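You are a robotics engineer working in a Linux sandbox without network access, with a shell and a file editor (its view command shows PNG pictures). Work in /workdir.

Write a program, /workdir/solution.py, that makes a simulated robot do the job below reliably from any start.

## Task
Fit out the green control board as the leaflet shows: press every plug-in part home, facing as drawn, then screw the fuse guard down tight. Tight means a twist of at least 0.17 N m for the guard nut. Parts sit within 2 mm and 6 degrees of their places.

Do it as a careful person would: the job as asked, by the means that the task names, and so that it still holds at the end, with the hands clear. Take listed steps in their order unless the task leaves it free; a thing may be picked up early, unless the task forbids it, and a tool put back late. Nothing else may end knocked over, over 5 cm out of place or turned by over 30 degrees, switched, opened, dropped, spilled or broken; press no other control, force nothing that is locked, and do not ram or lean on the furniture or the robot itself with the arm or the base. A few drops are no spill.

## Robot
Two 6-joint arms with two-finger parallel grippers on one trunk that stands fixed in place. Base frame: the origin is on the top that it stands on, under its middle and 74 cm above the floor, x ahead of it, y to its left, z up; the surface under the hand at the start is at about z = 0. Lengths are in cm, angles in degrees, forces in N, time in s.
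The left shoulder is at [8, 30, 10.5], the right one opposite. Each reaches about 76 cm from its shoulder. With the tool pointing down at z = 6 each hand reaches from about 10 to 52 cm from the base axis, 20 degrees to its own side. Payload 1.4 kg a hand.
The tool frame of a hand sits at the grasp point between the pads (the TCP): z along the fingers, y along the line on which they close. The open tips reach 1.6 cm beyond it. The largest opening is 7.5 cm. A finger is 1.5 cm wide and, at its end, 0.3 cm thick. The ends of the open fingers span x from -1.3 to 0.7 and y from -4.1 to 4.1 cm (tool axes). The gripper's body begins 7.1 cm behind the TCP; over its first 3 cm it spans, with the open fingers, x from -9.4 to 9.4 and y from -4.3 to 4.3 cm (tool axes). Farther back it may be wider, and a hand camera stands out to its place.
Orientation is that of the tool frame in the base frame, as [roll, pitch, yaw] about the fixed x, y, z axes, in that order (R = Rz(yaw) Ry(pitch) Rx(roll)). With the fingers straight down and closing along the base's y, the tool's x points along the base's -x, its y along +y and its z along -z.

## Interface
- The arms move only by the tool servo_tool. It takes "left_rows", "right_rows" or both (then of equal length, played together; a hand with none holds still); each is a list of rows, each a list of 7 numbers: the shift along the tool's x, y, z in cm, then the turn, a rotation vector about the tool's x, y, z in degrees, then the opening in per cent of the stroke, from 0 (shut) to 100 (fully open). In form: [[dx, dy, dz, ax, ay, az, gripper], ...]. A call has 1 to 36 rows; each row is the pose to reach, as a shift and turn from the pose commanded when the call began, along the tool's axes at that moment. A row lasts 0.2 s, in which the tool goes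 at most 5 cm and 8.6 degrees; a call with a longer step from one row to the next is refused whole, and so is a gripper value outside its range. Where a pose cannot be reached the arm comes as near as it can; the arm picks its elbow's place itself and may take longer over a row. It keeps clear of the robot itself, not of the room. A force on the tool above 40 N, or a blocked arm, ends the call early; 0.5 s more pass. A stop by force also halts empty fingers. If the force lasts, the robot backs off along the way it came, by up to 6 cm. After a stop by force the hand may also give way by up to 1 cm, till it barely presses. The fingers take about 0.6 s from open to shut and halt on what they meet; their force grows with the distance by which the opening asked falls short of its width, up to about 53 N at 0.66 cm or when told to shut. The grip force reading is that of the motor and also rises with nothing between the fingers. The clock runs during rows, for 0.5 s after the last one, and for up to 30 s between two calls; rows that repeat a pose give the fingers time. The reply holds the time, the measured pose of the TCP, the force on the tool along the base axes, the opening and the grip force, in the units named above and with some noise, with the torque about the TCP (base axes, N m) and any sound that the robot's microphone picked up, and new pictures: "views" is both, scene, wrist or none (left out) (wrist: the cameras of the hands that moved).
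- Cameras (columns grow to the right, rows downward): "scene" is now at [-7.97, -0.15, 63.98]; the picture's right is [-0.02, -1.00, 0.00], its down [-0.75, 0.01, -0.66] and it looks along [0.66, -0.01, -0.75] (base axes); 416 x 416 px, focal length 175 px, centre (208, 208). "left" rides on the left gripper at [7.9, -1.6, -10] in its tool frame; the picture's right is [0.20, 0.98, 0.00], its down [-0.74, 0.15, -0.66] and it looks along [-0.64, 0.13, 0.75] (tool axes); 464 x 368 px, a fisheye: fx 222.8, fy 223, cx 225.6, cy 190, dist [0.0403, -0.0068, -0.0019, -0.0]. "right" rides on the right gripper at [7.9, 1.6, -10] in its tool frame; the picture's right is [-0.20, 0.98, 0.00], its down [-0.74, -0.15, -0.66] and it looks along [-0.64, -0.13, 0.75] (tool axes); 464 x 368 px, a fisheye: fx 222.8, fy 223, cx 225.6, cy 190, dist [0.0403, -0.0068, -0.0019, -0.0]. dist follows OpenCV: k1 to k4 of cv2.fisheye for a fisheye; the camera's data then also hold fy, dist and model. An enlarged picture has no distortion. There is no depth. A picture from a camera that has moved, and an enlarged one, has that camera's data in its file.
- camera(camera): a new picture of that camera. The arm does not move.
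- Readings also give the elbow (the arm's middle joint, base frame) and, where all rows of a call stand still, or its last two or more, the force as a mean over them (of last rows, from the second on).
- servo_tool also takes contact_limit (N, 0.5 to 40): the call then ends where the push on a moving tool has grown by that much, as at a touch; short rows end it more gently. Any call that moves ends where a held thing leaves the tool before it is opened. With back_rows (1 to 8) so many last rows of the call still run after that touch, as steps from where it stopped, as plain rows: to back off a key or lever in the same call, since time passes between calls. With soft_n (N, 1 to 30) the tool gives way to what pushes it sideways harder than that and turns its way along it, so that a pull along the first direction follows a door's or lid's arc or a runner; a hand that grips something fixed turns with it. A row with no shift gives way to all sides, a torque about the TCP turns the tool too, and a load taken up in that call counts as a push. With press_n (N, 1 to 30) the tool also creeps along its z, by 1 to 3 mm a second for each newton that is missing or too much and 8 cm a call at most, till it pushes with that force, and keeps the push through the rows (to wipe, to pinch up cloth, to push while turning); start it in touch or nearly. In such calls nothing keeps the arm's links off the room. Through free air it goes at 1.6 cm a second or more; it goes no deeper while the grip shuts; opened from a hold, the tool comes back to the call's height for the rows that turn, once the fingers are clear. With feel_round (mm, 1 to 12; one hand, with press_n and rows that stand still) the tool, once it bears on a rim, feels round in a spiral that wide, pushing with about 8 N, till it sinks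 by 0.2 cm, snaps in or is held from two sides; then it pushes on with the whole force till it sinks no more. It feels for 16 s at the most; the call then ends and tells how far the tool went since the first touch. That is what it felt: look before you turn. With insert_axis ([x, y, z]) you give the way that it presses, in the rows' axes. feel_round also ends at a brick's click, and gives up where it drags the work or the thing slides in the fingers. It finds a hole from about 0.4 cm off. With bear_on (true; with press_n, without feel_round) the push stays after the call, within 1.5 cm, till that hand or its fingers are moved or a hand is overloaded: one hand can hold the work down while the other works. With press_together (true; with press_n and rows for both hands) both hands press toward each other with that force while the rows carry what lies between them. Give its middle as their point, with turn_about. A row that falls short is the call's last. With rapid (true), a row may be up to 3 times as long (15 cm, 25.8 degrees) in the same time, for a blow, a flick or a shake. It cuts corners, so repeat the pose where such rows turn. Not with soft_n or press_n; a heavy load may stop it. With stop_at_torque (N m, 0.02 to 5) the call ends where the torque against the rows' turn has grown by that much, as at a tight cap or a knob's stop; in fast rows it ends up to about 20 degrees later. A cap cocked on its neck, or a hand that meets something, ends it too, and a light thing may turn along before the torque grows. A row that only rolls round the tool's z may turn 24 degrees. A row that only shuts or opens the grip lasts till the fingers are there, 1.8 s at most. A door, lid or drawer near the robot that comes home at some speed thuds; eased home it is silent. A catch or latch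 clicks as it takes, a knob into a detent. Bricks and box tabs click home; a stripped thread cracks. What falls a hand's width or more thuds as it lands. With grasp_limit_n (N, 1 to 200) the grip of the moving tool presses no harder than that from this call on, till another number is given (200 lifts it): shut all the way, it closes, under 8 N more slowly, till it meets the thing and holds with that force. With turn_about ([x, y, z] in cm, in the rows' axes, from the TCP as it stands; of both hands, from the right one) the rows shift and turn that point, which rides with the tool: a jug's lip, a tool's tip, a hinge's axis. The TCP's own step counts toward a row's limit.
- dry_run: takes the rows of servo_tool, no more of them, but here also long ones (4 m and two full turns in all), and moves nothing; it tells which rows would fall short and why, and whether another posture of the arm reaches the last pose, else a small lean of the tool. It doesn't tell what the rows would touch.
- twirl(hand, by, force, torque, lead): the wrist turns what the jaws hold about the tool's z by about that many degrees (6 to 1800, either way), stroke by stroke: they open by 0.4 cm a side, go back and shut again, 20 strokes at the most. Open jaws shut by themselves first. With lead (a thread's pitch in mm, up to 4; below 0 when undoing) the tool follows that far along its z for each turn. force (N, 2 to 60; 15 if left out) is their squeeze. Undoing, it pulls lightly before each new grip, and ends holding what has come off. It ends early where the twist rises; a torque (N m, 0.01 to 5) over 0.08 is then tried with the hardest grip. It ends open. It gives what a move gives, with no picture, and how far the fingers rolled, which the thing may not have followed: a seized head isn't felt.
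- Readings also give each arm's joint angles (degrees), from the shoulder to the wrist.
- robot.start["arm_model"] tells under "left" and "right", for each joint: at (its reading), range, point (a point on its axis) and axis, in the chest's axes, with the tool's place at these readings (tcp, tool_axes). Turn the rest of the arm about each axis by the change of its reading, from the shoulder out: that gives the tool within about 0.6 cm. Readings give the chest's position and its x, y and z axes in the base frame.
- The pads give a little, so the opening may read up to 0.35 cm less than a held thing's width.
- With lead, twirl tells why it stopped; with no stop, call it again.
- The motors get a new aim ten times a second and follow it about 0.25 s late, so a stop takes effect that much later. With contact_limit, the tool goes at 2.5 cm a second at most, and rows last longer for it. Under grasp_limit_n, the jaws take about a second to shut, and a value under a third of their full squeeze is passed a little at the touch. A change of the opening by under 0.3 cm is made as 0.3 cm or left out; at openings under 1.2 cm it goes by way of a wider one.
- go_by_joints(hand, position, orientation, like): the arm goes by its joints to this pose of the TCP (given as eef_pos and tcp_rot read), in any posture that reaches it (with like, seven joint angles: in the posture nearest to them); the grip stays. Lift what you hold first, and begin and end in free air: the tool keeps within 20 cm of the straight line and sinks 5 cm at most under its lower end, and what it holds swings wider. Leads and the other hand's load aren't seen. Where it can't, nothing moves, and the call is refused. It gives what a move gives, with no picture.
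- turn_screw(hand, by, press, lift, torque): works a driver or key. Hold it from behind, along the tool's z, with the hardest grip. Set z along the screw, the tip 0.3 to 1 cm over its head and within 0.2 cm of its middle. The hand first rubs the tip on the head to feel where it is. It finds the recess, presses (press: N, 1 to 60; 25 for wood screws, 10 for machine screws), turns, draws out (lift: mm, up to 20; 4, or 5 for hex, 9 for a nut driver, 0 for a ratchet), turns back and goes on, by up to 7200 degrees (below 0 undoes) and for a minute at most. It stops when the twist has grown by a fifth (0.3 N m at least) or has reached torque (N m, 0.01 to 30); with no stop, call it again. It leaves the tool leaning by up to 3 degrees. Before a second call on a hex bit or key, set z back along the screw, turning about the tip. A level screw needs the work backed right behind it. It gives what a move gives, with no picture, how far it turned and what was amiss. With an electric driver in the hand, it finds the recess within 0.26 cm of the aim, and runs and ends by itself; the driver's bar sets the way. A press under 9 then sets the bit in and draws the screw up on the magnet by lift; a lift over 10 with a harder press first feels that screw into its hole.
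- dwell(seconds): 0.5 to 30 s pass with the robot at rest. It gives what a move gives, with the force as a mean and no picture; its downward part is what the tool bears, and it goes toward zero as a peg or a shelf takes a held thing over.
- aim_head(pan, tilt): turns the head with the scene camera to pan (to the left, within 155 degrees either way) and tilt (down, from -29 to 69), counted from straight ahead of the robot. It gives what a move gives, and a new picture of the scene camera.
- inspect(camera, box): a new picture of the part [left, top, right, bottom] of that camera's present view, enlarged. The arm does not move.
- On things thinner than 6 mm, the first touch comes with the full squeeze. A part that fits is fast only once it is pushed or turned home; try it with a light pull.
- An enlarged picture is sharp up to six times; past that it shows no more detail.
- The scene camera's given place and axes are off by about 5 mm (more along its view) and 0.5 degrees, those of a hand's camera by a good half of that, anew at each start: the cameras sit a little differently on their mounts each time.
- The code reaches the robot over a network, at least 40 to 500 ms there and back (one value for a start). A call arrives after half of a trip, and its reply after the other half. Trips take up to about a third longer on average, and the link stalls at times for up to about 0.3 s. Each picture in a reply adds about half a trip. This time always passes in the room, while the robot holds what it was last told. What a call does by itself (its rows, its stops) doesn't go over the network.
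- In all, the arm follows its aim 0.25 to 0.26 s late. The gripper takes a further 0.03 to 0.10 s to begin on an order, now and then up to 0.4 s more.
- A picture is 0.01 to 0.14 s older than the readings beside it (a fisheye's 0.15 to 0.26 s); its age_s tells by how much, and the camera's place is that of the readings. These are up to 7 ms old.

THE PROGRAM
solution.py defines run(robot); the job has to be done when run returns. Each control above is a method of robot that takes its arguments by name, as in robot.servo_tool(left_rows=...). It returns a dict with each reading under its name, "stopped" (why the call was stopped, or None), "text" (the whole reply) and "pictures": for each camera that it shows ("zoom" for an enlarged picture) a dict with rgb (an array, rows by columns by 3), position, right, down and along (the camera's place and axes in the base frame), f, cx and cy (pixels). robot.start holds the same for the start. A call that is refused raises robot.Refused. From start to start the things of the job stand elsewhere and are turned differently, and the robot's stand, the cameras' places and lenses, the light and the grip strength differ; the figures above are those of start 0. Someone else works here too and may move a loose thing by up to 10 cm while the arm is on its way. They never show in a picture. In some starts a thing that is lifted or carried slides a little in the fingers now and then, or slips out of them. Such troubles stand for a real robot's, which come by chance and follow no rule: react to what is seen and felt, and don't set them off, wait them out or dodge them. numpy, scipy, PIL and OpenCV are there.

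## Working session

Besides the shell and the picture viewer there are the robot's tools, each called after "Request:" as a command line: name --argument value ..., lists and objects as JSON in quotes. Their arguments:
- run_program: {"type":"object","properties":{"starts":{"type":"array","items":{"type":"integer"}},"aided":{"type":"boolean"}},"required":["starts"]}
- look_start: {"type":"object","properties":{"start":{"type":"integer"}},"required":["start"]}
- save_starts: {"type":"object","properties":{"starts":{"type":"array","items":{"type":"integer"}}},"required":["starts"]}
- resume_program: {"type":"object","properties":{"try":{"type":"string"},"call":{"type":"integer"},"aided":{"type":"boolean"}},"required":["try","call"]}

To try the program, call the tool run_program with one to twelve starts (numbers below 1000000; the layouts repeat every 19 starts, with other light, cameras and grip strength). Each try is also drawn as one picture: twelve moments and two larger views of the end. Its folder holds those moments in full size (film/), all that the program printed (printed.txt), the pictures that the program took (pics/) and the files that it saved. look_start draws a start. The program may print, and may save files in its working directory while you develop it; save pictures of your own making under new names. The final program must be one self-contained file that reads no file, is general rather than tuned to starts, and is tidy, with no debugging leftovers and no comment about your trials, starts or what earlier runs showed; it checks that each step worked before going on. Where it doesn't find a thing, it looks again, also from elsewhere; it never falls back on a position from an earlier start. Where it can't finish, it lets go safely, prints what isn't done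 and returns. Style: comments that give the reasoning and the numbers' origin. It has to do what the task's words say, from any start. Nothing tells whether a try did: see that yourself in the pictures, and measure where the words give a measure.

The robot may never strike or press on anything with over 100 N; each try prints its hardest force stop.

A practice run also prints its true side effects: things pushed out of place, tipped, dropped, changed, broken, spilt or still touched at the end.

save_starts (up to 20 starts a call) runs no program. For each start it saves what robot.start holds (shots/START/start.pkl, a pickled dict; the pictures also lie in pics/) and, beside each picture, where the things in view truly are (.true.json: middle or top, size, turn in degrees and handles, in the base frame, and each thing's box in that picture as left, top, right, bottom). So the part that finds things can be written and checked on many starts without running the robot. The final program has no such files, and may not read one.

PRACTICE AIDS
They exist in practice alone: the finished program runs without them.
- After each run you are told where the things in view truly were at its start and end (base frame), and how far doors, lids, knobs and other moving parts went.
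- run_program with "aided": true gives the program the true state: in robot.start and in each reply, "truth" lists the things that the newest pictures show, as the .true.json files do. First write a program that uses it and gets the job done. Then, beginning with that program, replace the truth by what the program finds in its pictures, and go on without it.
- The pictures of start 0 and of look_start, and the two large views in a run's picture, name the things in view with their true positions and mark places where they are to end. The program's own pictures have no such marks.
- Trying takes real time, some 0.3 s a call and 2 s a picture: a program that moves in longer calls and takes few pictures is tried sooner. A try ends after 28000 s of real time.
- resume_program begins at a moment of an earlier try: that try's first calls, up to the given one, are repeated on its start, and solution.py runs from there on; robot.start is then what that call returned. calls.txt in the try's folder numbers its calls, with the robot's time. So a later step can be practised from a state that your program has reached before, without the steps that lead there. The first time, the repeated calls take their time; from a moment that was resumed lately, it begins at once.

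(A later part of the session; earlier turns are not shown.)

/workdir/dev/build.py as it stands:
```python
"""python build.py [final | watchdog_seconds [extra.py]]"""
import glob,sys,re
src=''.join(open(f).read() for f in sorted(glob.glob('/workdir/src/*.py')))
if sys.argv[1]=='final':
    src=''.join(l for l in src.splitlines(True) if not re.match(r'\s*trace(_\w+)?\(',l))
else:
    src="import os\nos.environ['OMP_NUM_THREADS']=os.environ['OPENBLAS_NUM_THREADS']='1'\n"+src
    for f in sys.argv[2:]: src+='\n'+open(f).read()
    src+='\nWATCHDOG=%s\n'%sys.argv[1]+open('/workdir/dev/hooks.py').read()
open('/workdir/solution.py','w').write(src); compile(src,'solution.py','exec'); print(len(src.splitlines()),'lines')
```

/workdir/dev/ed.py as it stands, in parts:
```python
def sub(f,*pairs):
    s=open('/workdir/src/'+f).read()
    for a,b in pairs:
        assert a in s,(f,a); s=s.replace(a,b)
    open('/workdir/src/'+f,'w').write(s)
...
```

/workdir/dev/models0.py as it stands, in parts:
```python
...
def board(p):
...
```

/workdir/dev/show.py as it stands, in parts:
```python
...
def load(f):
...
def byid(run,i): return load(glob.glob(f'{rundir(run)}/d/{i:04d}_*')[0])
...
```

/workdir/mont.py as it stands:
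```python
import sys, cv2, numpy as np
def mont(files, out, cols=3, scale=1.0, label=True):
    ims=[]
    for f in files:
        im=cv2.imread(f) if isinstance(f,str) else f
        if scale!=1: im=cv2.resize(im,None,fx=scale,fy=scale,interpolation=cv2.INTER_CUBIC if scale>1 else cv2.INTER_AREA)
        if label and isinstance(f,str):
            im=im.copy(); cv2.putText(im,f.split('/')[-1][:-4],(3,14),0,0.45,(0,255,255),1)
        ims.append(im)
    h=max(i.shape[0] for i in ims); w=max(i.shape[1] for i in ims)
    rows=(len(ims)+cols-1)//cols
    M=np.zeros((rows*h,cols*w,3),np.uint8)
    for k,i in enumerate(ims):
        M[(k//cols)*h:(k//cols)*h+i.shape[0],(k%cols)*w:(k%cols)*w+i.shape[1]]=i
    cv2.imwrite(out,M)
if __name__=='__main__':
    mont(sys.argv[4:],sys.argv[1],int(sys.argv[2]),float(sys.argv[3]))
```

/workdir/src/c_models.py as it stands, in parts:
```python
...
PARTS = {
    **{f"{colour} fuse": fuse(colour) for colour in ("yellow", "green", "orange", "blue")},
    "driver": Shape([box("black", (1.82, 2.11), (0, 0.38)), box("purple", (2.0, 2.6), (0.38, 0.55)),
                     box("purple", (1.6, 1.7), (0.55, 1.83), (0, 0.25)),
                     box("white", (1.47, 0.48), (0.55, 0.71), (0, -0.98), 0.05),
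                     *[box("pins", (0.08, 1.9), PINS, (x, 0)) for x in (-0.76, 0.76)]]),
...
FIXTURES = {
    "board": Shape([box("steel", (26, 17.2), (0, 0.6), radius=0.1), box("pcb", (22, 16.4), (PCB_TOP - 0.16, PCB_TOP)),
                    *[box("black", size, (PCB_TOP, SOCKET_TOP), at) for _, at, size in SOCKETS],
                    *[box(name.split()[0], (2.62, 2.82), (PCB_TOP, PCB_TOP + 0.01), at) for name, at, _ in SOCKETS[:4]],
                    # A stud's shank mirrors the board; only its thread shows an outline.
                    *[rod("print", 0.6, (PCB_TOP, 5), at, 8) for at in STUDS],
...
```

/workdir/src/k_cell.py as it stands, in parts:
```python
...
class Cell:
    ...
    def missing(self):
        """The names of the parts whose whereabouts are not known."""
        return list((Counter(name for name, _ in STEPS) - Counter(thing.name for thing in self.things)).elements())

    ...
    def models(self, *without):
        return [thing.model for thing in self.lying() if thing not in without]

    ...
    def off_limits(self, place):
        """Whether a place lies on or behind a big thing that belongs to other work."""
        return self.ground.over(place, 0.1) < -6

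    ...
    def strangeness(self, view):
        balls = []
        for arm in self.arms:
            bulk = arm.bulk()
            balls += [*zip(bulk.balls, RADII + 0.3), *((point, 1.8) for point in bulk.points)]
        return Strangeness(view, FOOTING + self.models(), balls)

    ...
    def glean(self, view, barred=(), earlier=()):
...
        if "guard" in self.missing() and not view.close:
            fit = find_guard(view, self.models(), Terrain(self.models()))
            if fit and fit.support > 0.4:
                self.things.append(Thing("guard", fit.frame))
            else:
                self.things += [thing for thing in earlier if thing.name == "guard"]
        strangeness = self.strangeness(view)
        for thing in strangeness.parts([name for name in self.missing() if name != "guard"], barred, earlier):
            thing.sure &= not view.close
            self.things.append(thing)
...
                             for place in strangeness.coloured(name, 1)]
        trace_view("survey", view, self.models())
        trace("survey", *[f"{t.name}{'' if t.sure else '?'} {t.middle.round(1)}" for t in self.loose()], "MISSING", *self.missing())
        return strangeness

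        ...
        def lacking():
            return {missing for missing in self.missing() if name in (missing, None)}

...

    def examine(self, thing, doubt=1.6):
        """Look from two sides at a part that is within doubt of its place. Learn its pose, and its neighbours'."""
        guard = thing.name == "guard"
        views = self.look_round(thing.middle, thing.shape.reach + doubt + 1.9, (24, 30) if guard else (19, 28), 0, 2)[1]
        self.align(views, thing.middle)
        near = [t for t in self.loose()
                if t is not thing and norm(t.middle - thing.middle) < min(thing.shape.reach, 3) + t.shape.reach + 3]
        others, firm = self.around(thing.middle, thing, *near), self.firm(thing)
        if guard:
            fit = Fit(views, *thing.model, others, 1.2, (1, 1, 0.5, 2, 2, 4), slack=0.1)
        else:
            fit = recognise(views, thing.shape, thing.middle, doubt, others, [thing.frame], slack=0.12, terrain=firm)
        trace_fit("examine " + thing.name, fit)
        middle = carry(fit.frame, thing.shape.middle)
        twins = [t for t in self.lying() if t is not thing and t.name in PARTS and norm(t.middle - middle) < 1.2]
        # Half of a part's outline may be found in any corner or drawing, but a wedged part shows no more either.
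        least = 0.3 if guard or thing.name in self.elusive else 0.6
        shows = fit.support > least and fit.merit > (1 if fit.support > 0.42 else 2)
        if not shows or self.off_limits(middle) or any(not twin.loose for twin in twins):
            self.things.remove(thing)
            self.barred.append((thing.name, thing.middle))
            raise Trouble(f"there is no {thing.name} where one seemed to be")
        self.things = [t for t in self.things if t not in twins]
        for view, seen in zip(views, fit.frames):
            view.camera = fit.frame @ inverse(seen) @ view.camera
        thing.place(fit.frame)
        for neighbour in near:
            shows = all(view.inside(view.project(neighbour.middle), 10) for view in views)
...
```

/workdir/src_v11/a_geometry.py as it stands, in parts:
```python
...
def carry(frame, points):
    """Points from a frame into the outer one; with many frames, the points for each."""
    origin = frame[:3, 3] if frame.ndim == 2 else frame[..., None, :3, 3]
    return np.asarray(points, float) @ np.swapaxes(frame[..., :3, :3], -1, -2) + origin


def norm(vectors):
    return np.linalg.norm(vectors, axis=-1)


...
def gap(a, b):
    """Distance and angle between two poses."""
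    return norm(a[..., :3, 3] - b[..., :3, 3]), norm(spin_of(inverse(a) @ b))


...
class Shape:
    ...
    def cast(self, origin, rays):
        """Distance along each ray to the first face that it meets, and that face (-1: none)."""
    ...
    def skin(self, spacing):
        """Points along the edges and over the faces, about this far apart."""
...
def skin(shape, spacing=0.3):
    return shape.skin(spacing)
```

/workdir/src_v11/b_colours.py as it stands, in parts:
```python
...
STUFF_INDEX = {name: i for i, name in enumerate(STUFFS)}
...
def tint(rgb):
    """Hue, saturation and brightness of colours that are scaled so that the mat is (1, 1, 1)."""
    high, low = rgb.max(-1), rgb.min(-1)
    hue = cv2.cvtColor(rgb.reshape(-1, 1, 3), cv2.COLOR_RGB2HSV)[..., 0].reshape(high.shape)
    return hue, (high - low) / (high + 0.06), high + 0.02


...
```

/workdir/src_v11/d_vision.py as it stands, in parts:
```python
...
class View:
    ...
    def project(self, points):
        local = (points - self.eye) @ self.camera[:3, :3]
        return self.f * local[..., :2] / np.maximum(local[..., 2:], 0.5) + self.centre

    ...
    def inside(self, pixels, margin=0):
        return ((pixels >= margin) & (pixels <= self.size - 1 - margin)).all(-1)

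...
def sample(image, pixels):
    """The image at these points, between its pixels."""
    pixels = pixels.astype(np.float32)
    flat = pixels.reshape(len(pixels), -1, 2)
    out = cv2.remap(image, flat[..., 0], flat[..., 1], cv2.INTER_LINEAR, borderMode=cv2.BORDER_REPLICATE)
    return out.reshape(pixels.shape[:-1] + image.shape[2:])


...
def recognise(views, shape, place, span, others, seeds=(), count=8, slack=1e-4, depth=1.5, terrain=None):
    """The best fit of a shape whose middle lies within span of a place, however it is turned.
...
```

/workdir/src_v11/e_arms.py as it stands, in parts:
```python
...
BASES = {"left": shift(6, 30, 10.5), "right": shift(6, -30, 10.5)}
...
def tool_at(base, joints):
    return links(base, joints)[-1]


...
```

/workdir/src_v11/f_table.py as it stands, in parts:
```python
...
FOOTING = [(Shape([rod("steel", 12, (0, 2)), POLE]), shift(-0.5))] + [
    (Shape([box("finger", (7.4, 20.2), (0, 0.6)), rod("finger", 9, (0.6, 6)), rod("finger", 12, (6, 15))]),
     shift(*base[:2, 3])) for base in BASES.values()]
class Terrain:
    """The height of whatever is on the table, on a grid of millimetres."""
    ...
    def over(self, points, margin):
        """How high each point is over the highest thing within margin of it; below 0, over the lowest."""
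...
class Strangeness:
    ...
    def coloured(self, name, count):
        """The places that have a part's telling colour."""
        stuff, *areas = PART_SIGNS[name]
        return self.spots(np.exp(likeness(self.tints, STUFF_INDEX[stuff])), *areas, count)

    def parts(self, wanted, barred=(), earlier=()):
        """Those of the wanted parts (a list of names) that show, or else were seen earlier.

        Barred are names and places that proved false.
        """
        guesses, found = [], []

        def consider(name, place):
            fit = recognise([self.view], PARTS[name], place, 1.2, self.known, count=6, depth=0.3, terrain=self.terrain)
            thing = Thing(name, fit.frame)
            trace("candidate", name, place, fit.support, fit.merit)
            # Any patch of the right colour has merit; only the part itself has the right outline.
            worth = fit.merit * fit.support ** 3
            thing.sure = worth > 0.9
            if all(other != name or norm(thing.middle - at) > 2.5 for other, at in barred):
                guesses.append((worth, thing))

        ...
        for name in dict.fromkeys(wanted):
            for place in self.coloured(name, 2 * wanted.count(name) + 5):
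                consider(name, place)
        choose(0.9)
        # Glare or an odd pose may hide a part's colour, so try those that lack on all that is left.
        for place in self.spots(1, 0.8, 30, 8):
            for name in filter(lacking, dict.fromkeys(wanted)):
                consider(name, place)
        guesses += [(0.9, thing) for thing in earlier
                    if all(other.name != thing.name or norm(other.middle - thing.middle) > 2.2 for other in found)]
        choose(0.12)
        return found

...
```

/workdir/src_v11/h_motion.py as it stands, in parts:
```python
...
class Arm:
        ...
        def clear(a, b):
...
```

View /workdir/tmp/a.png

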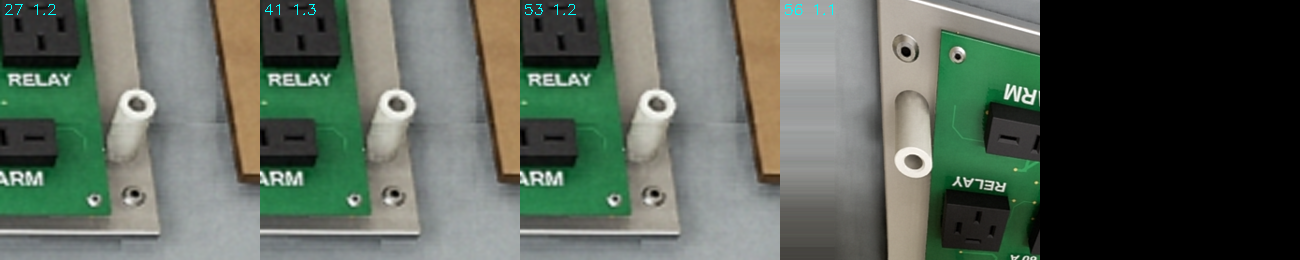

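```bash
cd /workdir/dev; cat > /tmp/v.py <<'EOF'
from show import *
B=FIXTURES['board']
P=np.array([(s*x,y,0.6) for s in(-1,1) for x in(11.9,12.2,12.5) for y in np.arange(-5.5,5.6,0.5)])
def stats(v,models):
    fr=[f for s,f in models if s is B][0]; px=v.project(carry(fr,P)); px=px[v.inside(px,3)]
    if len(px)<10: return None
    d,w,f,st=v.cast(px,models); px=px[st==STUFF_INDEX['steel']]
    if len(px)<10: return None
    return np.array(tint(sample(v.rgb,px)))
for r in sorted(glob.glob('/workdir/runs/0[23]*')):
    if r<'/workdir/runs/026': continue
    F=sorted(glob.glob(r+'/d/*_survey.pkl'))
    if not F: continue
    d=load(F[0]); v=d['views'][0]; t=stats(v,d['models'])
    so=[]
    for s,f in d['models']:
        if s is PARTS['standoff']:
            px=v.project(carry(f,skin(s,0.15))); so.append(np.percentile(tint(sample(v.rgb,px))[2],[50,90]).round(2))
    C=[]
    for f in sorted(glob.glob(r+'/d/*_calibration.pkl'))[::2]:
        e=load(f); u=stats(e['views'][0],[(B,e['frame'])]+e['others'])
        if u is not None: C.append(u[2])
    print(r[14:],'hue %.0f'%np.median(t[0]),'sat',np.percentile(t[1],[5,95]).round(2),'br',np.percentile(t[2],[5,50,90,98]).round(2),'close',np.percentile(np.concatenate(C),[5,50,90,98]).round(2),*so[:1])
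EOF
PYTHONPATH=.:$PYTHONPATH python /tmp/v.py
```

```text
026_start103 hue 28 sat [0.11 0.15] br [1.   1.17 1.23 1.26] close [0.75 1.1  1.38 1.69] [1.13 1.46]
026_start108 hue 32 sat [0.13 0.17] br [1.01 1.11 1.19 1.21] close [0.56 1.09 1.24 1.39] [1.2  1.42]
026_start109 hue 31 sat [0.14 0.25] br [0.92 1.08 1.16 1.18] close [0.8  1.11 1.58 1.75] [1.11 1.45]
026_start111 hue 33 sat [0.13 0.2 ] br [0.9  1.06 1.12 1.15] close [0.79 1.17 1.38 1.57] [1.15 1.43]
027_start124 hue 31 sat [0.11 0.17] br [1.11 1.18 1.25 1.27] close [0.77 1.13 1.38 1.71] [1.28 1.55]
027_start125 hue 30 sat [0.13 0.18] br [0.78 1.16 1.22 1.24] close [0.07 1.06 1.27 1.68] [1.23 1.63]
027_start127 hue 33 sat [0.14 0.18] br [0.95 1.11 1.15 1.17] close [0.55 1.08 1.31 1.69] [1.22 1.6 ]
027_start130 hue 33 sat [0.13 0.2 ] br [0.91 1.05 1.1  1.12] close [0.74 1.16 1.36 1.52] [1.14 1.34]
028_start159 hue 30 sat [0.09 0.16] br [0.94 1.19 1.23 1.24] close [0.69 1.13 1.37 1.55] [1.18 1.39]
028_start161 hue 29 sat [0.14 0.19] br [0.9  1.12 1.22 1.24] close [0.61 1.1  1.35 1.89] [1.1  1.47]
028_start162 hue 29 sat [0.12 0.18] br [1.1  1.17 1.24 1.26] close [0.73 1.18 1.62 1.69] [1.26 1.58]
028_start168 hue 32 sat [0.14 0.2 ] br [0.87 1.05 1.13 1.14] close [0.81 1.13 1.46 1.95] [1.14 1.44]
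029_start153 hue 30 sat [0.14 0.18] br [1.05 1.19 1.24 1.26] close [0.79 1.13 1.57 1.78] [1.14 1.56]
029_start178 hue 31 sat [0.05 0.17] br [0.89 1.22 1.26 1.27] close [0.69 1.12 1.35 1.54] [1.22 1.49]
029_start180 hue 29 sat [0.14 0.2 ] br [0.92 1.11 1.19 1.2 ] close [0.47 1.07 1.3  1.47] [1.12 1.4 ]
029_start187 hue 32 sat [0.13 0.19] br [0.89 1.05 1.13 1.16] close [0.76 1.08 1.3  1.56] [1.17 1.43]
030_start152 hue 32 sat [0.08 0.15] br [1.03 1.13 1.19 1.37] close [0.66 1.08 1.29 1.41] [1.15 1.38]
030_start154 hue 32 sat [0.11 0.17] br [0.98 1.09 1.19 1.2 ] close [0.84 1.15 1.59 1.72] [1.16 1.42]
030_start164 hue 32 sat [0.16 0.2 ] br [0.89 1.01 1.11 1.12] close [0.71 1.07 1.52 1.88] [1.12 1.48]
030_start169 hue 31 sat [0.15 0.22] br [1.09 1.16 1.21 1.22] close [0.82 1.11 1.23 1.43] [1.29 1.73]
```

```bash
cd /workdir/dev; cat > /tmp/v.py <<'EOF'
from show import *
import time
B=FIXTURES['board']; S=PARTS['standoff']
d=byid('030_start152',56); v=d['views'][0]; P=np.array([26.8,-15.4,2.3])
known=FOOTING+d['models']; T=Terrain(known)
fit=recognise([v],S,P+[0.5,0.3,0],1.2,known,count=6,depth=0.3,terrain=T); print('close',carry(fit.frame,S.middle).round(1),round(fit.support,2),round(fit.merit,2))
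e=byid('030_start152',330); print('330',carry(e['frame'],S.middle).round(1))
for r in sorted(glob.glob('/workdir/runs/0[23]*'))[int(sys.argv[1])::2]:
    if r<'/workdir/runs/028': continue
    F=sorted(glob.glob(r+'/d/*_survey.pkl'))
    d=load(F[0]); v=d['views'][0]; known=FOOTING+d['models']; T=Terrain(known); fr=[f for s,f in known if s is B][0]
    t0=time.time(); out=[]
    for x in(-12,12):
        for y in np.arange(-7.5,8,2.5):
            p=carry(fr,(x,y,1.8)); fit=recognise([v],S,p,1.2,known,count=6,depth=0.3,terrain=T)
            out.append((fit.support,fit.merit,carry(fit.frame,S.middle)))
    out.sort(key=lambda o:-o[1]*o[0]**3)
    print(r[14:],'%.1fs'%(time.time()-t0),*['%.2f %.2f w%.2f %s'%(o[0],o[1],o[1]*o[0]**3,o[2].round(1)) for o in out[:2]],flush=True)
EOF
export PYTHONPATH=.:$PYTHONPATH; python /tmp/v.py 0 > /tmp/o0 & python /tmp/v.py 1 | tail -n +3; wait; cat /tmp/o0
```

```text
028_start161 1.4s 0.67 0.85 w0.26 [26.2  8.5  1.4] 0.68 0.58 w0.18 [35.8  8.6  2.3]
028_start168 1.5s 0.67 0.64 w0.19 [ 38.2 -10.9   2.1] 0.65 0.70 w0.19 [ 38.  -34.8   2.1]
029_start178 1.8s 0.61 0.66 w0.15 [20.9 -5.8  1.8] 0.59 0.61 w0.13 [33.3 18.2  2.2]
029_start187 1.4s 0.64 0.70 w0.18 [ 26.  -35.3   1.6] 0.62 0.68 w0.16 [ 25.8 -11.1   1.9]
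030_start154 1.5s 0.66 0.86 w0.25 [20.7 -6.   1.7] 0.61 1.01 w0.22 [ 31.  -29.9   2.3]
030_start169 1.6s 0.59 0.62 w0.13 [26.1 13.3  1.6] 0.56 0.71 w0.12 [25.8 13.3  1.8]
close [ 26.9 -15.3   2.4] 0.89 1.36
330 [36.6  5.4  2.7]
028_start159 1.7s 0.64 0.69 w0.18 [20.9 -5.6  1.7] 0.65 0.60 w0.16 [19.  17.7  3.9]
028_start162 1.7s 0.78 0.66 w0.31 [26.3  5.   2.1] 0.53 0.93 w0.14 [25.7 28.8  1.6]
029_start153 1.7s 0.66 0.82 w0.24 [20.7  4.2  1.6] 0.56 0.70 w0.13 [ 28.  -20.5   1.6]
029_start180 1.6s 0.63 1.10 w0.28 [25.8  8.4  1.8] 0.52 1.12 w0.16 [ 25.7 -15.5   2.3]
030_start152 1.5s 0.88 1.42 w0.98 [ 27.  -15.3   2.3] 0.82 1.38 w0.75 [ 27.3 -15.5   2.4]
030_start164 1.7s 0.72 0.80 w0.30 [ 23.6 -10.9   2.3] 0.61 0.59 w0.14 [ 35.9 -35.    2.3]
```

```bash
cd /workdir/dev; cat > /tmp/e.py <<'EOF'
from ed import *
sub('f_table.py',('''    def parts(self, wanted, barred=(), earlier=()):
        """Those of the wanted parts (a list of names) that show, or else were seen earlier.

        Barred are names and places that proved false.
        """
''','''    def parts(self, wanted, board, barred=(), earlier=()):
        """Those of the wanted parts (a list of names) that show, or else were seen earlier.

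        Barred are names and places that proved false.
        """
'''),('''        def consider(name, place):
''','''        def consider(name, place, least=0.0):
'''),('''            if all(other != name or norm(thing.middle - at) > 2.5 for other, at in barred):
''','''            if worth > least and all(other != name or norm(thing.middle - at) > 2.5 for other, at in barred):
'''),('''        guesses += [(0.9, thing) for thing in earlier
''','''        # On the board's steel ends a standoff has only its outline to tell it by. Bare steel is worth up to 0.3.
        for place in carry(board.frame, [(x, y, 1.8) for x in (-12, 12) for y in np.linspace(-8, 8, 9)]):
            if lacking("standoff") and self.view.inside(self.view.project(place), 20):
                consider("standoff", place, 0.35)
        guesses += [(0.9, thing) for thing in earlier
'''))
sub('k_cell.py',('''        for thing in strangeness.parts([name for name in self.missing() if name != "guard"], barred, earlier):
''','''        wanted = [name for name in self.missing() if name != "guard"]
        for thing in strangeness.parts(wanted, self.board, barred, earlier):
'''),('''        self.suspects[:0] = [place for name in dict.fromkeys(self.missing()) if name != "guard"
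                             for place in strangeness.coloured(name, 1)]
''','''        self.suspects[:0] = [place for name in dict.fromkeys(wanted) if name in self.missing()
                             for place in strangeness.coloured(name, 1)]
'''),('''        # Half of a part's outline may be found in any corner or drawing, but a wedged part shows no more either.
        least = 0.3 if guard or thing.name in self.elusive else 0.6
        shows = fit.support > least and fit.merit > (1 if fit.support > 0.42 else 2)
        if not shows or self.off_limits(middle) or any(not twin.loose for twin in twins):
''','''        if not self.believable(thing, fit) or any(not twin.loose for twin in twins):
'''),('''    def examine(self, thing, doubt=1.6):
''','''    def believable(self, thing, fit):
        """Whether a close fit shows a real part.

        Half of an outline may be found in any corner or drawing. A part that is hemmed in shows no more
        either, so one like that is accepted once a whole search has found no better.
        """
        middle, enough = carry(fit.frame, thing.shape.middle), [(0.6, 1), (0.5, 3)]
        hemmed = Terrain(FOOTING + self.models(thing)).over(middle * [1, 1, 0], 2.5) < 0
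        if thing.name == "guard" or thing.name in self.elusive and hemmed:
            enough = [(0.42, 1), (0.3, 2)]
        return not self.off_limits(middle) and any(fit.support > support and fit.merit > merit
                                                   for support, merit in enough)

    def examine(self, thing, doubt=1.6):
'''))
EOF
PYTHONPATH=.:$PYTHONPATH python /tmp/e.py; cd ..; X='scan|KEY|feel None' ./F 030_start152 1345 1475 | grep -av survey | cut -c1-200 | tail -56; grep -a STOPPED runs/030_start152/log.txt | grep -a blocked | cut -c1-420
```

```text
1360 offered [-0.16 -0.11 -0.15] 2
1360 #221 follow relay sup 0.81 merit 6.18
1360 sighted [0.2 0.46]
1364 run left 0.0 aside 0.07 short 0.06 ang 0.32
1364 offered [-0.08 0.02 -0.25] 2
1364 #224 follow relay sup 0.82 merit 6.32
1364 sighted [0.05 0.71]
1370 run left 2.5 aside 0.09 short -0.05 ang 0.42
1370 arrived [ 0.06 -0.05 0.05] 0.42 [-1.9 0.8 -1. ]
1371 shut 2.72 2.80
1374 #225 follow relay sup 0.84 merit 11.07
1374 in hand [ 0.03 0.02 -0.07] [ 0.08 -0.54 -0.47]
1374 plan relay left 0.0 0.4 right inf 0.5
1374 chain left w 2.8 dip 1.6 z [ 0.2 0. -1. ]
1374 go right 1 [ 0. -40. 85. 10. 0. 0.]
1379 go left 2 [-57.28 38.67 46.45 83.14 -8.42 32.22]
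1386 run left 0.0 aside 0.08 short -0.11 ang 0.42
1386 #226 follow relay sup 0.72 merit 6.02
1386 in hand [-0.02 -0.01 0.03] [ 0.11 0.11 -0.11]
1386 #227 seat sup 0.68
1386 board off [-0.01 -0.14 0.28] [-0.33 -0.16 0.13]
1390 run left 0.0 aside 0.05 short 0.13 ang 0.41
1393 run left 0.8 aside 0.06 short 0.13 ang 0.24
1393 tap [-0.04 0.05 0.65] [ 0.17 -0.17 -0. ] F [ 0.1 -0.2 8.6]
1411 felt [0.01 0.08 0.54] [ 0.34 -0.37 0.17] F [-0.1 -0.2 0.8]
1413 press [-0.16 0.03 0.48] [0.23 0. 0.15] F [-0.3 1.1 19.5]
1415 press [-0.35 0.24 -0.2 ] [1.02 0.59 0.08] F [ 1.7 -0.6 28. ]
1417 STOPPED stopped in row 3 (left hand): the arm was blocked; the commanded pose is now the measured one ]
1419 TROUBLE the left arm stopped: stopped in row 3 (left hand): the arm was blocked; the commanded pose is now the meas
1419 STEP relay 1
1422 pull 1.28 [-1.3 2.7 -1.4]
1423 plan relay left 0.0 0.4 right inf 0.5
1423 chain left w 2.8 dip 1.6 z [ 0.3 0. -1. ]
1423 go left 1 [-57.28 38.41 46.83 82.87 -8.38 32.32]
1428 run left 0.0 aside 0.30 short -0.20 ang 0.40
1428 #228 follow relay sup 0.72 merit 5.74
1428 in hand [-0.01 0.01 0.01] [-0.07 0.09 0.17]
1428 #229 seat sup 0.72
1428 board off [ 0.01 -0.06 0.21] [-0.22 -0.11 0.22]
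1432 run left 0.0 aside 0.10 short 0.27 ang 0.25
1435 run left 0.0 aside 0.06 short -0.05 ang 0.24
1438 run left 0.8 aside 0.38 short 0.20 ang 0.74
1438 tap [ 0.08 -0.39 0.72] [-0.68 -0.29 -0. ] F [-0.6 1.9 9. ]
1441 run left 0.8 aside 0.13 short 0.19 ang 0.16
1441 tap [-0.03 0.13 0.71] [0.05 0.06 0.14] F [ 1. -0.2 9.5]
1444 run left 0.8 aside 0.11 short 0.19 ang 0.41
1444 tap [0.02 0.12 0.71] [0.38 0.03 0.14] F [0.4 0.7 9.5]
1463 felt [0. 0.09 0.63] [ 0.43 -0.34 0.11] F [ 0.5 -0.9 1. ]
1465 press [-0.17 -0.01 0.52] [ 0.31 -0.08 0.07] F [-0.1 -0.1 20.3]
1467 press [-0.37 0.22 -0.17] [1.12 0.62 0.11] F [ 1. 0.2 28.9]
1468 STOPPED stopped in row 3 (left hand): the arm was blocked; the commanded pose is now the measured one ]
1470 TROUBLE the left arm stopped: stopped in row 3 (left hand): the arm was blocked; the commanded pose is now the meas
1470 STEP relay 2
1473 pull 1.26 [-2.2 2.2 -1.9]
1475 put down relay [ 16.37 -11.82 3.7 ]
1475 go left 2 [-77.91 34.93 56.26 78.84 -11.45 46.2 ]
1417 c681 STOPPED stopped in row 3 (left hand): the arm was blocked; the commanded pose is now the measured one ]
1468 c699 STOPPED stopped in row 3 (left hand): the arm was blocked; the commanded pose is now the measured one ]
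```

```bash
cd /workdir; cat > /tmp/s.py <<'EOF'
import glob,re,collections
for r in sorted(glob.glob('runs/02[6789]*')+glob.glob('runs/030*')):
    name=None; P=[]; out=[]; arm=''
    def flush():
        if len(P)>2 or P and name in('relay',) and len(P)>1: out.append(name[:4]+arm[0]+':'+','.join(P))
        P.clear()
    for l in open(r+'/log.txt',errors='ignore'):
        w=l.replace('[',' ').replace(']',' ').split()
        if len(w)<3: continue
        if w[2]=='STEP': flush(); name=w[3]
        elif w[2]=='run': arm=w[3]
        elif w[2]=='press': P.append('%.2f/%.0f'%(float(w[5]),float(w[-1])))
        elif w[2]=='STOPPED' and P: P.append('STOP')
        elif w[2]=='board' and w[3]=='off':
            if P: P.append('again')
            flush()
    if out: print(r[9:],*out)
EOF
python /tmp/s.py; cd dev; cat > /tmp/v.py <<'EOF'
from eng import *
f=open('/workdir/runs/030_start152/rec.pkl','rb'); R=[]
try:
    while 1: R.append(pickle.load(f))
except EOFError: pass
L=[]
for i,(k,d) in enumerate(R):
    if k=='play':
        g=gap(tool_at(BASES[d['hand']],d['aim']),tool_at(BASES[d['hand']],d['read'])); 
        if g[0]>3.3: print(i,d['hand'],'%.1f %.0f'%g,(d['aim']-d['read']).round(1),d['read'].round(0))
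EOF
PYTHONPATH=.:$PYTHONPATH python /tmp/v.py
```

```text
start125 relar:0.16/15,-0.46/26 relar:0.45/20,0.17/27,-0.18/34,again relar:0.46/21,0.14/28,-0.16/34,again relar:0.46/21,0.19/28,-0.16/35 relar:0.07/15,-0.57/27
start127 relal:0.55/20,-0.27/28,STOP
start159 drivr:0.50/20,-0.03/29,-0.35/33,again drivr:0.54/20,-0.03/28,-0.30/34,again
start161 relar:0.18/16,-0.72/26 relar:0.03/16,-0.86/24
start162 drivl:0.52/17,0.07/24,-0.03/31,again relal:0.14/16,-0.41/26
start153 relar:0.14/15,-0.48/25 relar:0.17/16,-0.40/25
start180 greer:0.59/20,0.03/29,-0.20/37,again relar:0.60/20,again relar:0.17/15,-0.41/27
start187 relar:0.18/16,-0.58/24 relar:0.11/17,-0.65/23
start152 relal:0.48/20,-0.20/28,STOP relal:0.52/20,-0.17/29,STOP relar:0.13/17,-0.42/26
start154 relar:0.22/15,-0.53/23 relar:0.25/15,-0.45/23
start164 relar:0.09/17,-0.46/25
start169 relal:0.16/17,-0.55/27 relar:0.12/15,-0.53/27
189 right 6.2 11 [0.3 5.6 3.  2.4 0.3 0.8] [ 47.  34.  64.  70. -11.  48.]
226 right 5.6 10 [0.2 5.  3.4 1.5 0.1 0.7] [43. 30. 71. 69. -9. 44.]
269 left 7.1 11 [-0.1  6.2  3.7  0.8  0.9 -0.6] [-51.  42.  48.  77.  12. -47.]
280 left 4.3 7 [-0.2  3.3  3.   0.4  0.7 -0.7] [-51.  44.  45.  80.  12. -47.]
281 left 7.1 12 [-0.3  5.9  4.1  1.8  0.5 -0.5] [-51.  44.  46.  79.  12. -47.]
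317 right 5.2 10 [ 0.2  4.7  3.1  2.2 -0.4  0.5] [34. 18. 87. 61. -7. 35.]
368 left 4.0 6 [-0.3  4.2  2.9 -2.5  3.3 -0.5] [-42.  25.  77.  74.   1. -38.]
415 right 5.2 9 [ 0.2  4.8  3.5  0.6 -0.5  0.5] [50. 27. 74. 71. -9. 52.]
461 right 4.1 5 [ 0.2  4.6  2.7 -2.6  1.   0.5] [ 49.  29.  71.  79.   4. -39.]
509 left 6.9 11 [-0.2  6.1  3.7  0.7  1.1 -0.7] [-58.  38.  54.  73.  -6.  35.]
510 left 9.6 16 [-0.3  8.5  5.2  1.9  1.2 -0.8] [-58.  39.  55.  73.  -6.  35.]
511 left 13.5 22 [-0.7 12.   7.6  1.9  1.  -0.7] [-58.  38.  54.  73.  -6.  35.]
528 left 6.8 11 [-0.2  6.1  3.6  0.8  1.1 -0.7] [-58.  38.  54.  73.  -6.  35.]
529 left 9.6 16 [-0.3  8.5  5.2  1.8  1.2 -0.7] [-58.  39.  55.  73.  -6.  35.]
530 left 13.5 21 [-0.7 12.   7.7  1.7  1.  -0.8] [-58.  38.  54.  73.  -6.  35.]
564 right 4.1 5 [ 0.4  4.3  3.  -3.5  3.7  0.9] [ 46.  24.  80.  78.   1. -41.]
565 right 5.8 8 [ 0.4  6.2  4.2 -5.4  5.8  0.8] [ 47.  24.  80.  77.   1. -41.]
606 right 3.5 6 [ 0.3  4.   2.5 -2.4  3.9  0.9] [ 41.  16.  90.  74.   1. -48.]
710 left 5.9 10 [-0.1  4.7  3.8  1.6  1.7 -0.6] [-61.  25.  77.  61.  -7.  31.]
738 right 4.3 4 [ 0.2  4.6  3.  -3.4  1.5  0.7] [ 62.  35.  64.  80.   1. -26.]
```

```bash
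cd /workdir; grep -a "facings relay" runs/030_start152/log.txt | awk '$1>1280 && $1<1570' | cut -c1-70 | sed -n '1p;8p;10p;11p;$p'; grep -a -A12 "STOPPED" runs/027_start127/log.txt | grep -a -E "STOP|pull|seated \[|STEP" | cut -c1-110 | head -8; cd dev; python show.py 030_start152 226 227 x0.9
```

```text
1297 c628 facings relay 9.78 7.19 6.61 6.90 narrow 0.95 9.78 wide 0.95
1349 c655 facings relay 83.17 70.66 68.79 71.37 narrow 0.75 6.58 wide 
1360 c661 facings relay 99.96 84.92 82.92 86.21 narrow 0.81 6.18 wide 
1364 c664 facings relay 106.28 89.33 87.28 91.22 narrow 0.82 6.32 wide
1546 c743 facings relay 54.58 46.05 38.98 41.60 narrow 0.69 5.62 wide 
 900 c466 STOPPED stopped in row 4 (left hand): the arm was blocked; the commanded pose is now the measured on
 900 c467 STEP relay 1
 903 c469 pull 1.71 [-0.5  2.6 -2.2]
1115 c572 STOPPED stopped in row 6 (left hand): the held thing left the tool; the commanded pose is now the me
1115 c573 STEP radio 1
1528 c739 STOPPED stopped in row 3 (right hand): it sank and bears again, or is held from two sides; the comma
1959 c964 STOPPED stopped in row 3 (right hand): the held thing left the tool; the commanded pose is now the m
1960 c965 STEP nut 1
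```

View /workdir/tmp/a.png

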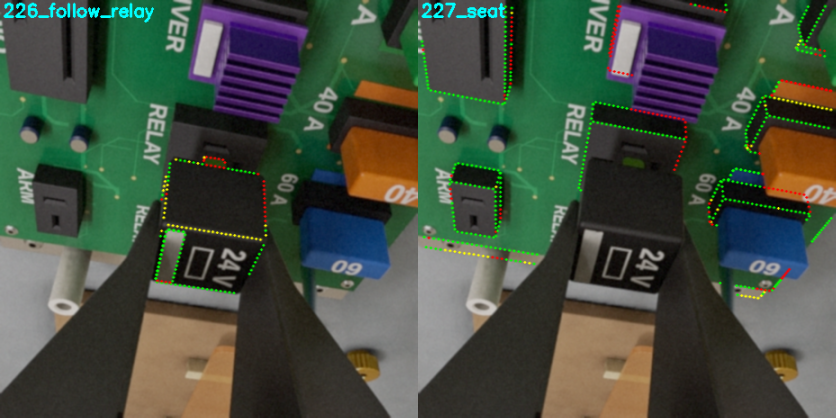

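```bash
cd /workdir/dev; python build.py final; python lint.py; awk 'length>120' ../solution.py | head; wc -l ../solution.py; ls; ls ../runs | tail -12
```

```text
3003 lines
unused: []
unused methods/attrs: []
unknown attrs: ['equations', 'start', 'Refused', 'catch_warnings', 'simplefilter']
long lines []
3003 ../solution.py
__pycache__
adjust.py
b1.py
b2.py
b3.py
base.py
build.py
c1.py
c2.py
c3.py
c4.py
c5.py
c6.py
c7.py
c8.py
cal0.py
cal1.py
cal2.py
col.py
ed.py
eng.py
f1.py
f2.py
f3.py
f4.py
f5.py
f6.py
f7.py
f8.py
g1.py
h1.py
h2.py
h3.py
h4.py
h5.py
h6.py
h7.py
ho.py
hooks.py
j1.py
j2.py
k1.py
k2.py
k3.py
lint.py
models0.py
n1.py
p1.py
p2.py
p3.py
p4.py
p5.py
p6.py
p7.py
par.sh
plot.py
r1.py
r2.py
rig0.py
s1.py
s1b.py
s2.py
s3.py
s4.py
show.py
showlog.py
sv.py
t1.py
t10.py
t2.py
t3.py
t4.py
t5.py
t6.py
t7.py
t8.py
t9.py
tr.py
v1.py
v2.py
v3.py
v4.py
w1.py
x1.py
z1.py
028_start159
028_start161
028_start162
028_start168
029_start153
029_start178
029_start180
029_start187
030_start152
030_start154
030_start164
030_start169
```

```bash
cd /workdir; diff -r src_v11 src | head -200
```

```text
diff -r src_v11/f_table.py src/f_table.py
226c226
<     def parts(self, wanted, barred=(), earlier=()):
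---
>     def parts(self, wanted, board, barred=(), earlier=()):
233c233
<         def consider(name, place):
---
>         def consider(name, place, least=0.0):
240c240
<             if all(other != name or norm(thing.middle - at) > 2.5 for other, at in barred):
---
>             if worth > least and all(other != name or norm(thing.middle - at) > 2.5 for other, at in barred):
259a260,263
>         # On the board's steel ends a standoff has only its outline to tell it by. Bare steel is worth up to 0.3.
>         for place in carry(board.frame, [(x, y, 1.8) for x in (-12, 12) for y in np.linspace(-8, 8, 9)]):
>             if lacking("standoff") and self.view.inside(self.view.project(place), 20):
>                 consider("standoff", place, 0.35)
diff -r src_v11/k_cell.py src/k_cell.py
199c199,200
<         for thing in strangeness.parts([name for name in self.missing() if name != "guard"], barred, earlier):
---
>         wanted = [name for name in self.missing() if name != "guard"]
>         for thing in strangeness.parts(wanted, self.board, barred, earlier):
202c203
<         self.suspects[:0] = [place for name in dict.fromkeys(self.missing()) if name != "guard"
---
>         self.suspects[:0] = [place for name in dict.fromkeys(wanted) if name in self.missing()
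286a288,300
>     def believable(self, thing, fit):
>         """Whether a close fit shows a real part.
> 
>         Half of an outline may be found in any corner or drawing. A part that is hemmed in shows no more
>         either, so one like that is accepted once a whole search has found no better.
>         """
>         middle, enough = carry(fit.frame, thing.shape.middle), [(0.6, 1), (0.5, 3)]
>         hemmed = Terrain(FOOTING + self.models(thing)).over(middle * [1, 1, 0], 2.5) < 0
>         if thing.name == "guard" or thing.name in self.elusive and hemmed:
>             enough = [(0.42, 1), (0.3, 2)]
>         return not self.off_limits(middle) and any(fit.support > support and fit.merit > merit
>                                                    for support, merit in enough)
> 
302,305c316
<         # Half of a part's outline may be found in any corner or drawing, but a wedged part shows no more either.
<         least = 0.3 if guard or thing.name in self.elusive else 0.6
<         shows = fit.support > least and fit.merit > (1 if fit.support > 0.42 else 2)
<         if not shows or self.off_limits(middle) or any(not twin.loose for twin in twins):
---
>         if not self.believable(thing, fit) or any(not twin.loose for twin in twins):
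```

```bash
cd /workdir; sed -n 150,345p src/k_cell.py
```

```text
                              yaw + np.arange(-9, 10, 3))
            fit = Fit([view], board.shape, guess, [arm.fingers], 1.5, (2, 2, 2, 5, 5, 5))
            fit = Fit([view], board.shape, fit.frame, [arm.fingers], 0.6, (2, 2, 2, 5, 5, 5))
            trace_fit("calibration", fit)
            if fit.support > 0.45:
                calibration.add(arm, fit)
            if opening < 5:
                fit = Fit([arm.look(carry(arm.tool, -Z), 4.5)], *arm.fingers, reach=0.6, spread=(0.4,) * 3 + (0.6,) * 3,
                          pivot=arm.tool[:3, 3])
                trace_fit("fingers", fit)
                if fit.support > 0.3:
                    calibration.add(arm, fit)
            calibration.solve()
        if calibration.count(arm) < 3:
            raise Trouble(f"the {arm.name} hand's camera doesn't find the board")

    def survey(self):
        """Find the loose things anew, from the head."""
        self.park()
        self.link.call("aim_head", pan=0, tilt=58)
        view, earlier = self.overview(), self.loose()
        fixtures = {thing.name: thing for thing in self.things if thing.name in ("rack", "tray")}
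        self.things = [t for t in self.things if t not in earlier and t.name not in fixtures]
        # The board doesn't move, so where it seems to, the head's camera is off.
        fit = Fit([view], *self.board.model, self.models(self.board), 1.5, (0.6,) * 6, pivot=view.eye)
        trace_fit("head", fit)
        error = self.board.frame @ inverse(fit.frame)
        self.head_error, view.camera = error @ self.head_error, error @ view.camera
        for name, fixture in fixtures.items():
            fit = find_fixture(view, name, FOOTING + self.models())
            trace(name, fit.support, fit.frame[:3, 3])
            self.things.append(Thing(name, laid_flat(view, fit.frame)) if fit.support > 0.3 else fixture)
        for thing in earlier:
            thing.sharp = False
        self.suspects = []
        strangeness = self.glean(view, self.barred, earlier)
        self.ground = Terrain(FOOTING, strangeness.keep_out)
        self.clutter = [(LUMP, shift(x, y)) for x, y, _ in strangeness.clutter()]
        self.suspects += strangeness.spots(1, 0.5, 30, 4)

    def glean(self, view, barred=(), earlier=()):
        """Add the missing parts that show in a view. A mere patch of a part's colour is worth a closer look."""
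        if "guard" in self.missing() and not view.close:
            fit = find_guard(view, self.models(), Terrain(self.models()))
            if fit and fit.support > 0.4:
                self.things.append(Thing("guard", fit.frame))
            else:
                self.things += [thing for thing in earlier if thing.name == "guard"]
        strangeness = self.strangeness(view)
        wanted = [name for name in self.missing() if name != "guard"]
        for thing in strangeness.parts(wanted, self.board, barred, earlier):
            thing.sure &= not view.close
            self.things.append(thing)
        self.suspects[:0] = [place for name in dict.fromkeys(wanted) if name in self.missing()
                             for place in strangeness.coloured(name, 1)]
        trace_view("survey", view, self.models())
        trace("survey", *[f"{t.name}{'' if t.sure else '?'} {t.middle.round(1)}" for t in self.loose()], "MISSING", *self.missing())
        return strangeness

    def confirm(self):
        """Look closely at each part that is only a guess. If it is false, some other part may be lying there."""
        for thing in self.loose():
            if not thing.sure and thing in self.things:
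                with suppress(Trouble):
                    self.examine(thing)
                if thing not in self.things:
                    self.suspects.insert(0, thing.middle)

    def scan(self, lacking, scanned):
        """Look at each suspect place once, with a hand's camera, for as long as a part is lacking."""
        self.confirm()
        while self.suspects and lacking() and len(scanned) < 36:
            place = self.suspects.pop(0)
            if not self.off_limits(place) and all(norm(place - other) > 3 for other in scanned):
                scanned.append(place)
                trace("scan", place)
                with suppress(Trouble):
                    self.glean(self.look_round(place, 8, (20, 30), 20, 1)[1][0])
                self.confirm()

    def search(self, name=None):
        """Find the loose parts anew, and at least all that have a name.

        What the head doesn't make out is sought from closer by, and behind the arms.
        """
        def lacking():
            return {missing for missing in self.missing() if name in (missing, None)}

        scanned = []
        self.survey()
        self.scan(lacking, scanned)
        for pan in (40, -40):
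            if lacking():
                self.park(pan)
                self.glean(self.overview(), self.barred)
                self.scan(lacking, scanned)
        self.suspects += [carry(thing.frame, (x, y, 1.5)) for thing in self.things if thing.name in FIXTURES
                          for x in (-6, 6) for y in (-5, 5)]
        self.suspects += [np.array([x, side * y, 1.0]) for side in (1, -1) for x, y in ((16, 24), (17, 37), (7, 45))]
        self.scan(lacking, scanned)
        self.elusive |= lacking()
        self.barred = [(other, place) for other, place in self.barred if other not in lacking()]

    # ------------------------------------------------------------------ seeing from a hand

    def around(self, point, *without):
        return [thing.model for thing in self.lying()
                if thing not in without and norm(thing.middle - point) < thing.shape.reach + 12]

    def look_round(self, point, half, distances, lean, count):
        """The nearer arm, if it has room, and its views of a place: one leaning from upright, the next well apart."""
        terrain, arms = self.terrain(), sorted(self.arms, key=lambda arm: norm(arm.base[:3, 3] - point))
        for more, arm in ((more, arm) for more in (0, 1, 2) for arm in arms):
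            joints, sights = lookouts(arm, point, distances + more * np.array([-2, 4]), 50 + 5 * more, more > 0)
            rays, views = unit(sights), []
            hidden = (terrain.over(point - sights[:, None] * np.linspace(0.2, 1, 15)[:, None], 0.5) < 0).any(1)
            costs = ((np.degrees(np.arccos(-rays[:, 2])) - lean) / 40) ** 2 + norm(sights) / 5 + 5 * hidden
            with suppress(Trouble):
                for _ in range(count):
                    self.look_from(arm, joints, costs + np.abs(joints - arm.joints).max(1, initial=0) / 70, terrain)
                    views.append(arm.look(point, half))
                    costs += np.abs(np.degrees(np.arccos(0.999 * rays @ unit(point - views[0].eye))) - 38) / 6
                return arm, views
        raise Trouble("neither hand has anywhere to look from")

    def align(self, views, point):
        """Make close views and the fixtures near a point agree. The board is fixed, and all lie flat on the table."""
        for fixture in self.things:
            if fixture.name in FIXTURES and fixture.distance(point) < 4:
                fit = Fit(views, *fixture.model, self.around(point, fixture), 0.7, (0.4, 0.4, 0.3, 0.2, 0.2, 0.7),
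                          pivot=point, slack=0.12)
                trace_fit(fixture.name, fit)
                if fit.support > 0.4:
                    if fixture is not self.board:
                        fixture.frame = shift(z=point[2] - fit.pivot[2]) @ fit.frame
                    for view, seen in zip(views, fit.frames):
                        view.camera = fixture.frame @ inverse(seen) @ view.camera

    def believable(self, thing, fit):
        """Whether a close fit shows a real part.

        Half of an outline may be found in any corner or drawing. A part that is hemmed in shows no more
        either, so one like that is accepted once a whole search has found no better.
        """
        middle, enough = carry(fit.frame, thing.shape.middle), [(0.6, 1), (0.5, 3)]
        hemmed = Terrain(FOOTING + self.models(thing)).over(middle * [1, 1, 0], 2.5) < 0
        if thing.name == "guard" or thing.name in self.elusive and hemmed:
            enough = [(0.42, 1), (0.3, 2)]
        return not self.off_limits(middle) and any(fit.support > support and fit.merit > merit
                                                   for support, merit in enough)

    def examine(self, thing, doubt=1.6):
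        """Look from two sides at a part that is within doubt of its place. Learn its pose, and its neighbours'."""
        guard = thing.name == "guard"
        views = self.look_round(thing.middle, thing.shape.reach + doubt + 1.9, (24, 30) if guard else (19, 28), 0, 2)[1]
        self.align(views, thing.middle)
        near = [t for t in self.loose()
                if t is not thing and norm(t.middle - thing.middle) < min(thing.shape.reach, 3) + t.shape.reach + 3]
        others, firm = self.around(thing.middle, thing, *near), self.firm(thing)
        if guard:
            fit = Fit(views, *thing.model, others, 1.2, (1, 1, 0.5, 2, 2, 4), slack=0.1)
        else:
            fit = recognise(views, thing.shape, thing.middle, doubt, others, [thing.frame], slack=0.12, terrain=firm)
        trace_fit("examine " + thing.name, fit)
        middle = carry(fit.frame, thing.shape.middle)
        twins = [t for t in self.lying() if t is not thing and t.name in PARTS and norm(t.middle - middle) < 1.2]
        if not self.believable(thing, fit) or any(not twin.loose for twin in twins):
            self.things.remove(thing)
            self.barred.append((thing.name, thing.middle))
            raise Trouble(f"there is no {thing.name} where one seemed to be")
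        self.things = [t for t in self.things if t not in twins]
        for view, seen in zip(views, fit.frames):
            view.camera = fit.frame @ inverse(seen) @ view.camera
        thing.place(fit.frame)
        for neighbour in near:
            shows = all(view.inside(view.project(neighbour.middle), 10) for view in views)
            if shows and neighbour.name != "guard" and neighbour not in twins:
                fit = recognise(views, neighbour.shape, neighbour.middle, 1.0, self.around(thing.middle, neighbour),
                                [neighbour.frame], count=5, terrain=firm)
                trace_fit("neighbour " + neighbour.name, fit)
                if fit.support > 0.4:
                    neighbour.frame = fit.frame
                    self.rest(neighbour)
        self.follow(thing, views, thing.frame, self.around(thing.middle, thing), (0.2,) * 3 + (4,) * 3)
        self.rest(thing)
        thing.sure = thing.sharp = True

    def rest(self, thing):
        """A part neither floats nor sinks in, which is surer than the height that the pictures give."""
        firm, points = self.firm(thing), carry(thing.frame, skin(thing.shape))
        sunk, afloat = -firm.over(points, -0.3).min(), firm.over(points, 0.2).min()
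        trace("rest", thing.name, sunk, afloat)
        thing.frame = shift(z=sunk if 0 < sunk < 0.7 else -afloat if 0 < afloat < 0.6 else 0) @ thing.frame

    def follow(self, thing, views, guess, others, spread, axes=None):
        """Fit a part near a guess. Gives how far from it the part is, in cm and degrees.
```

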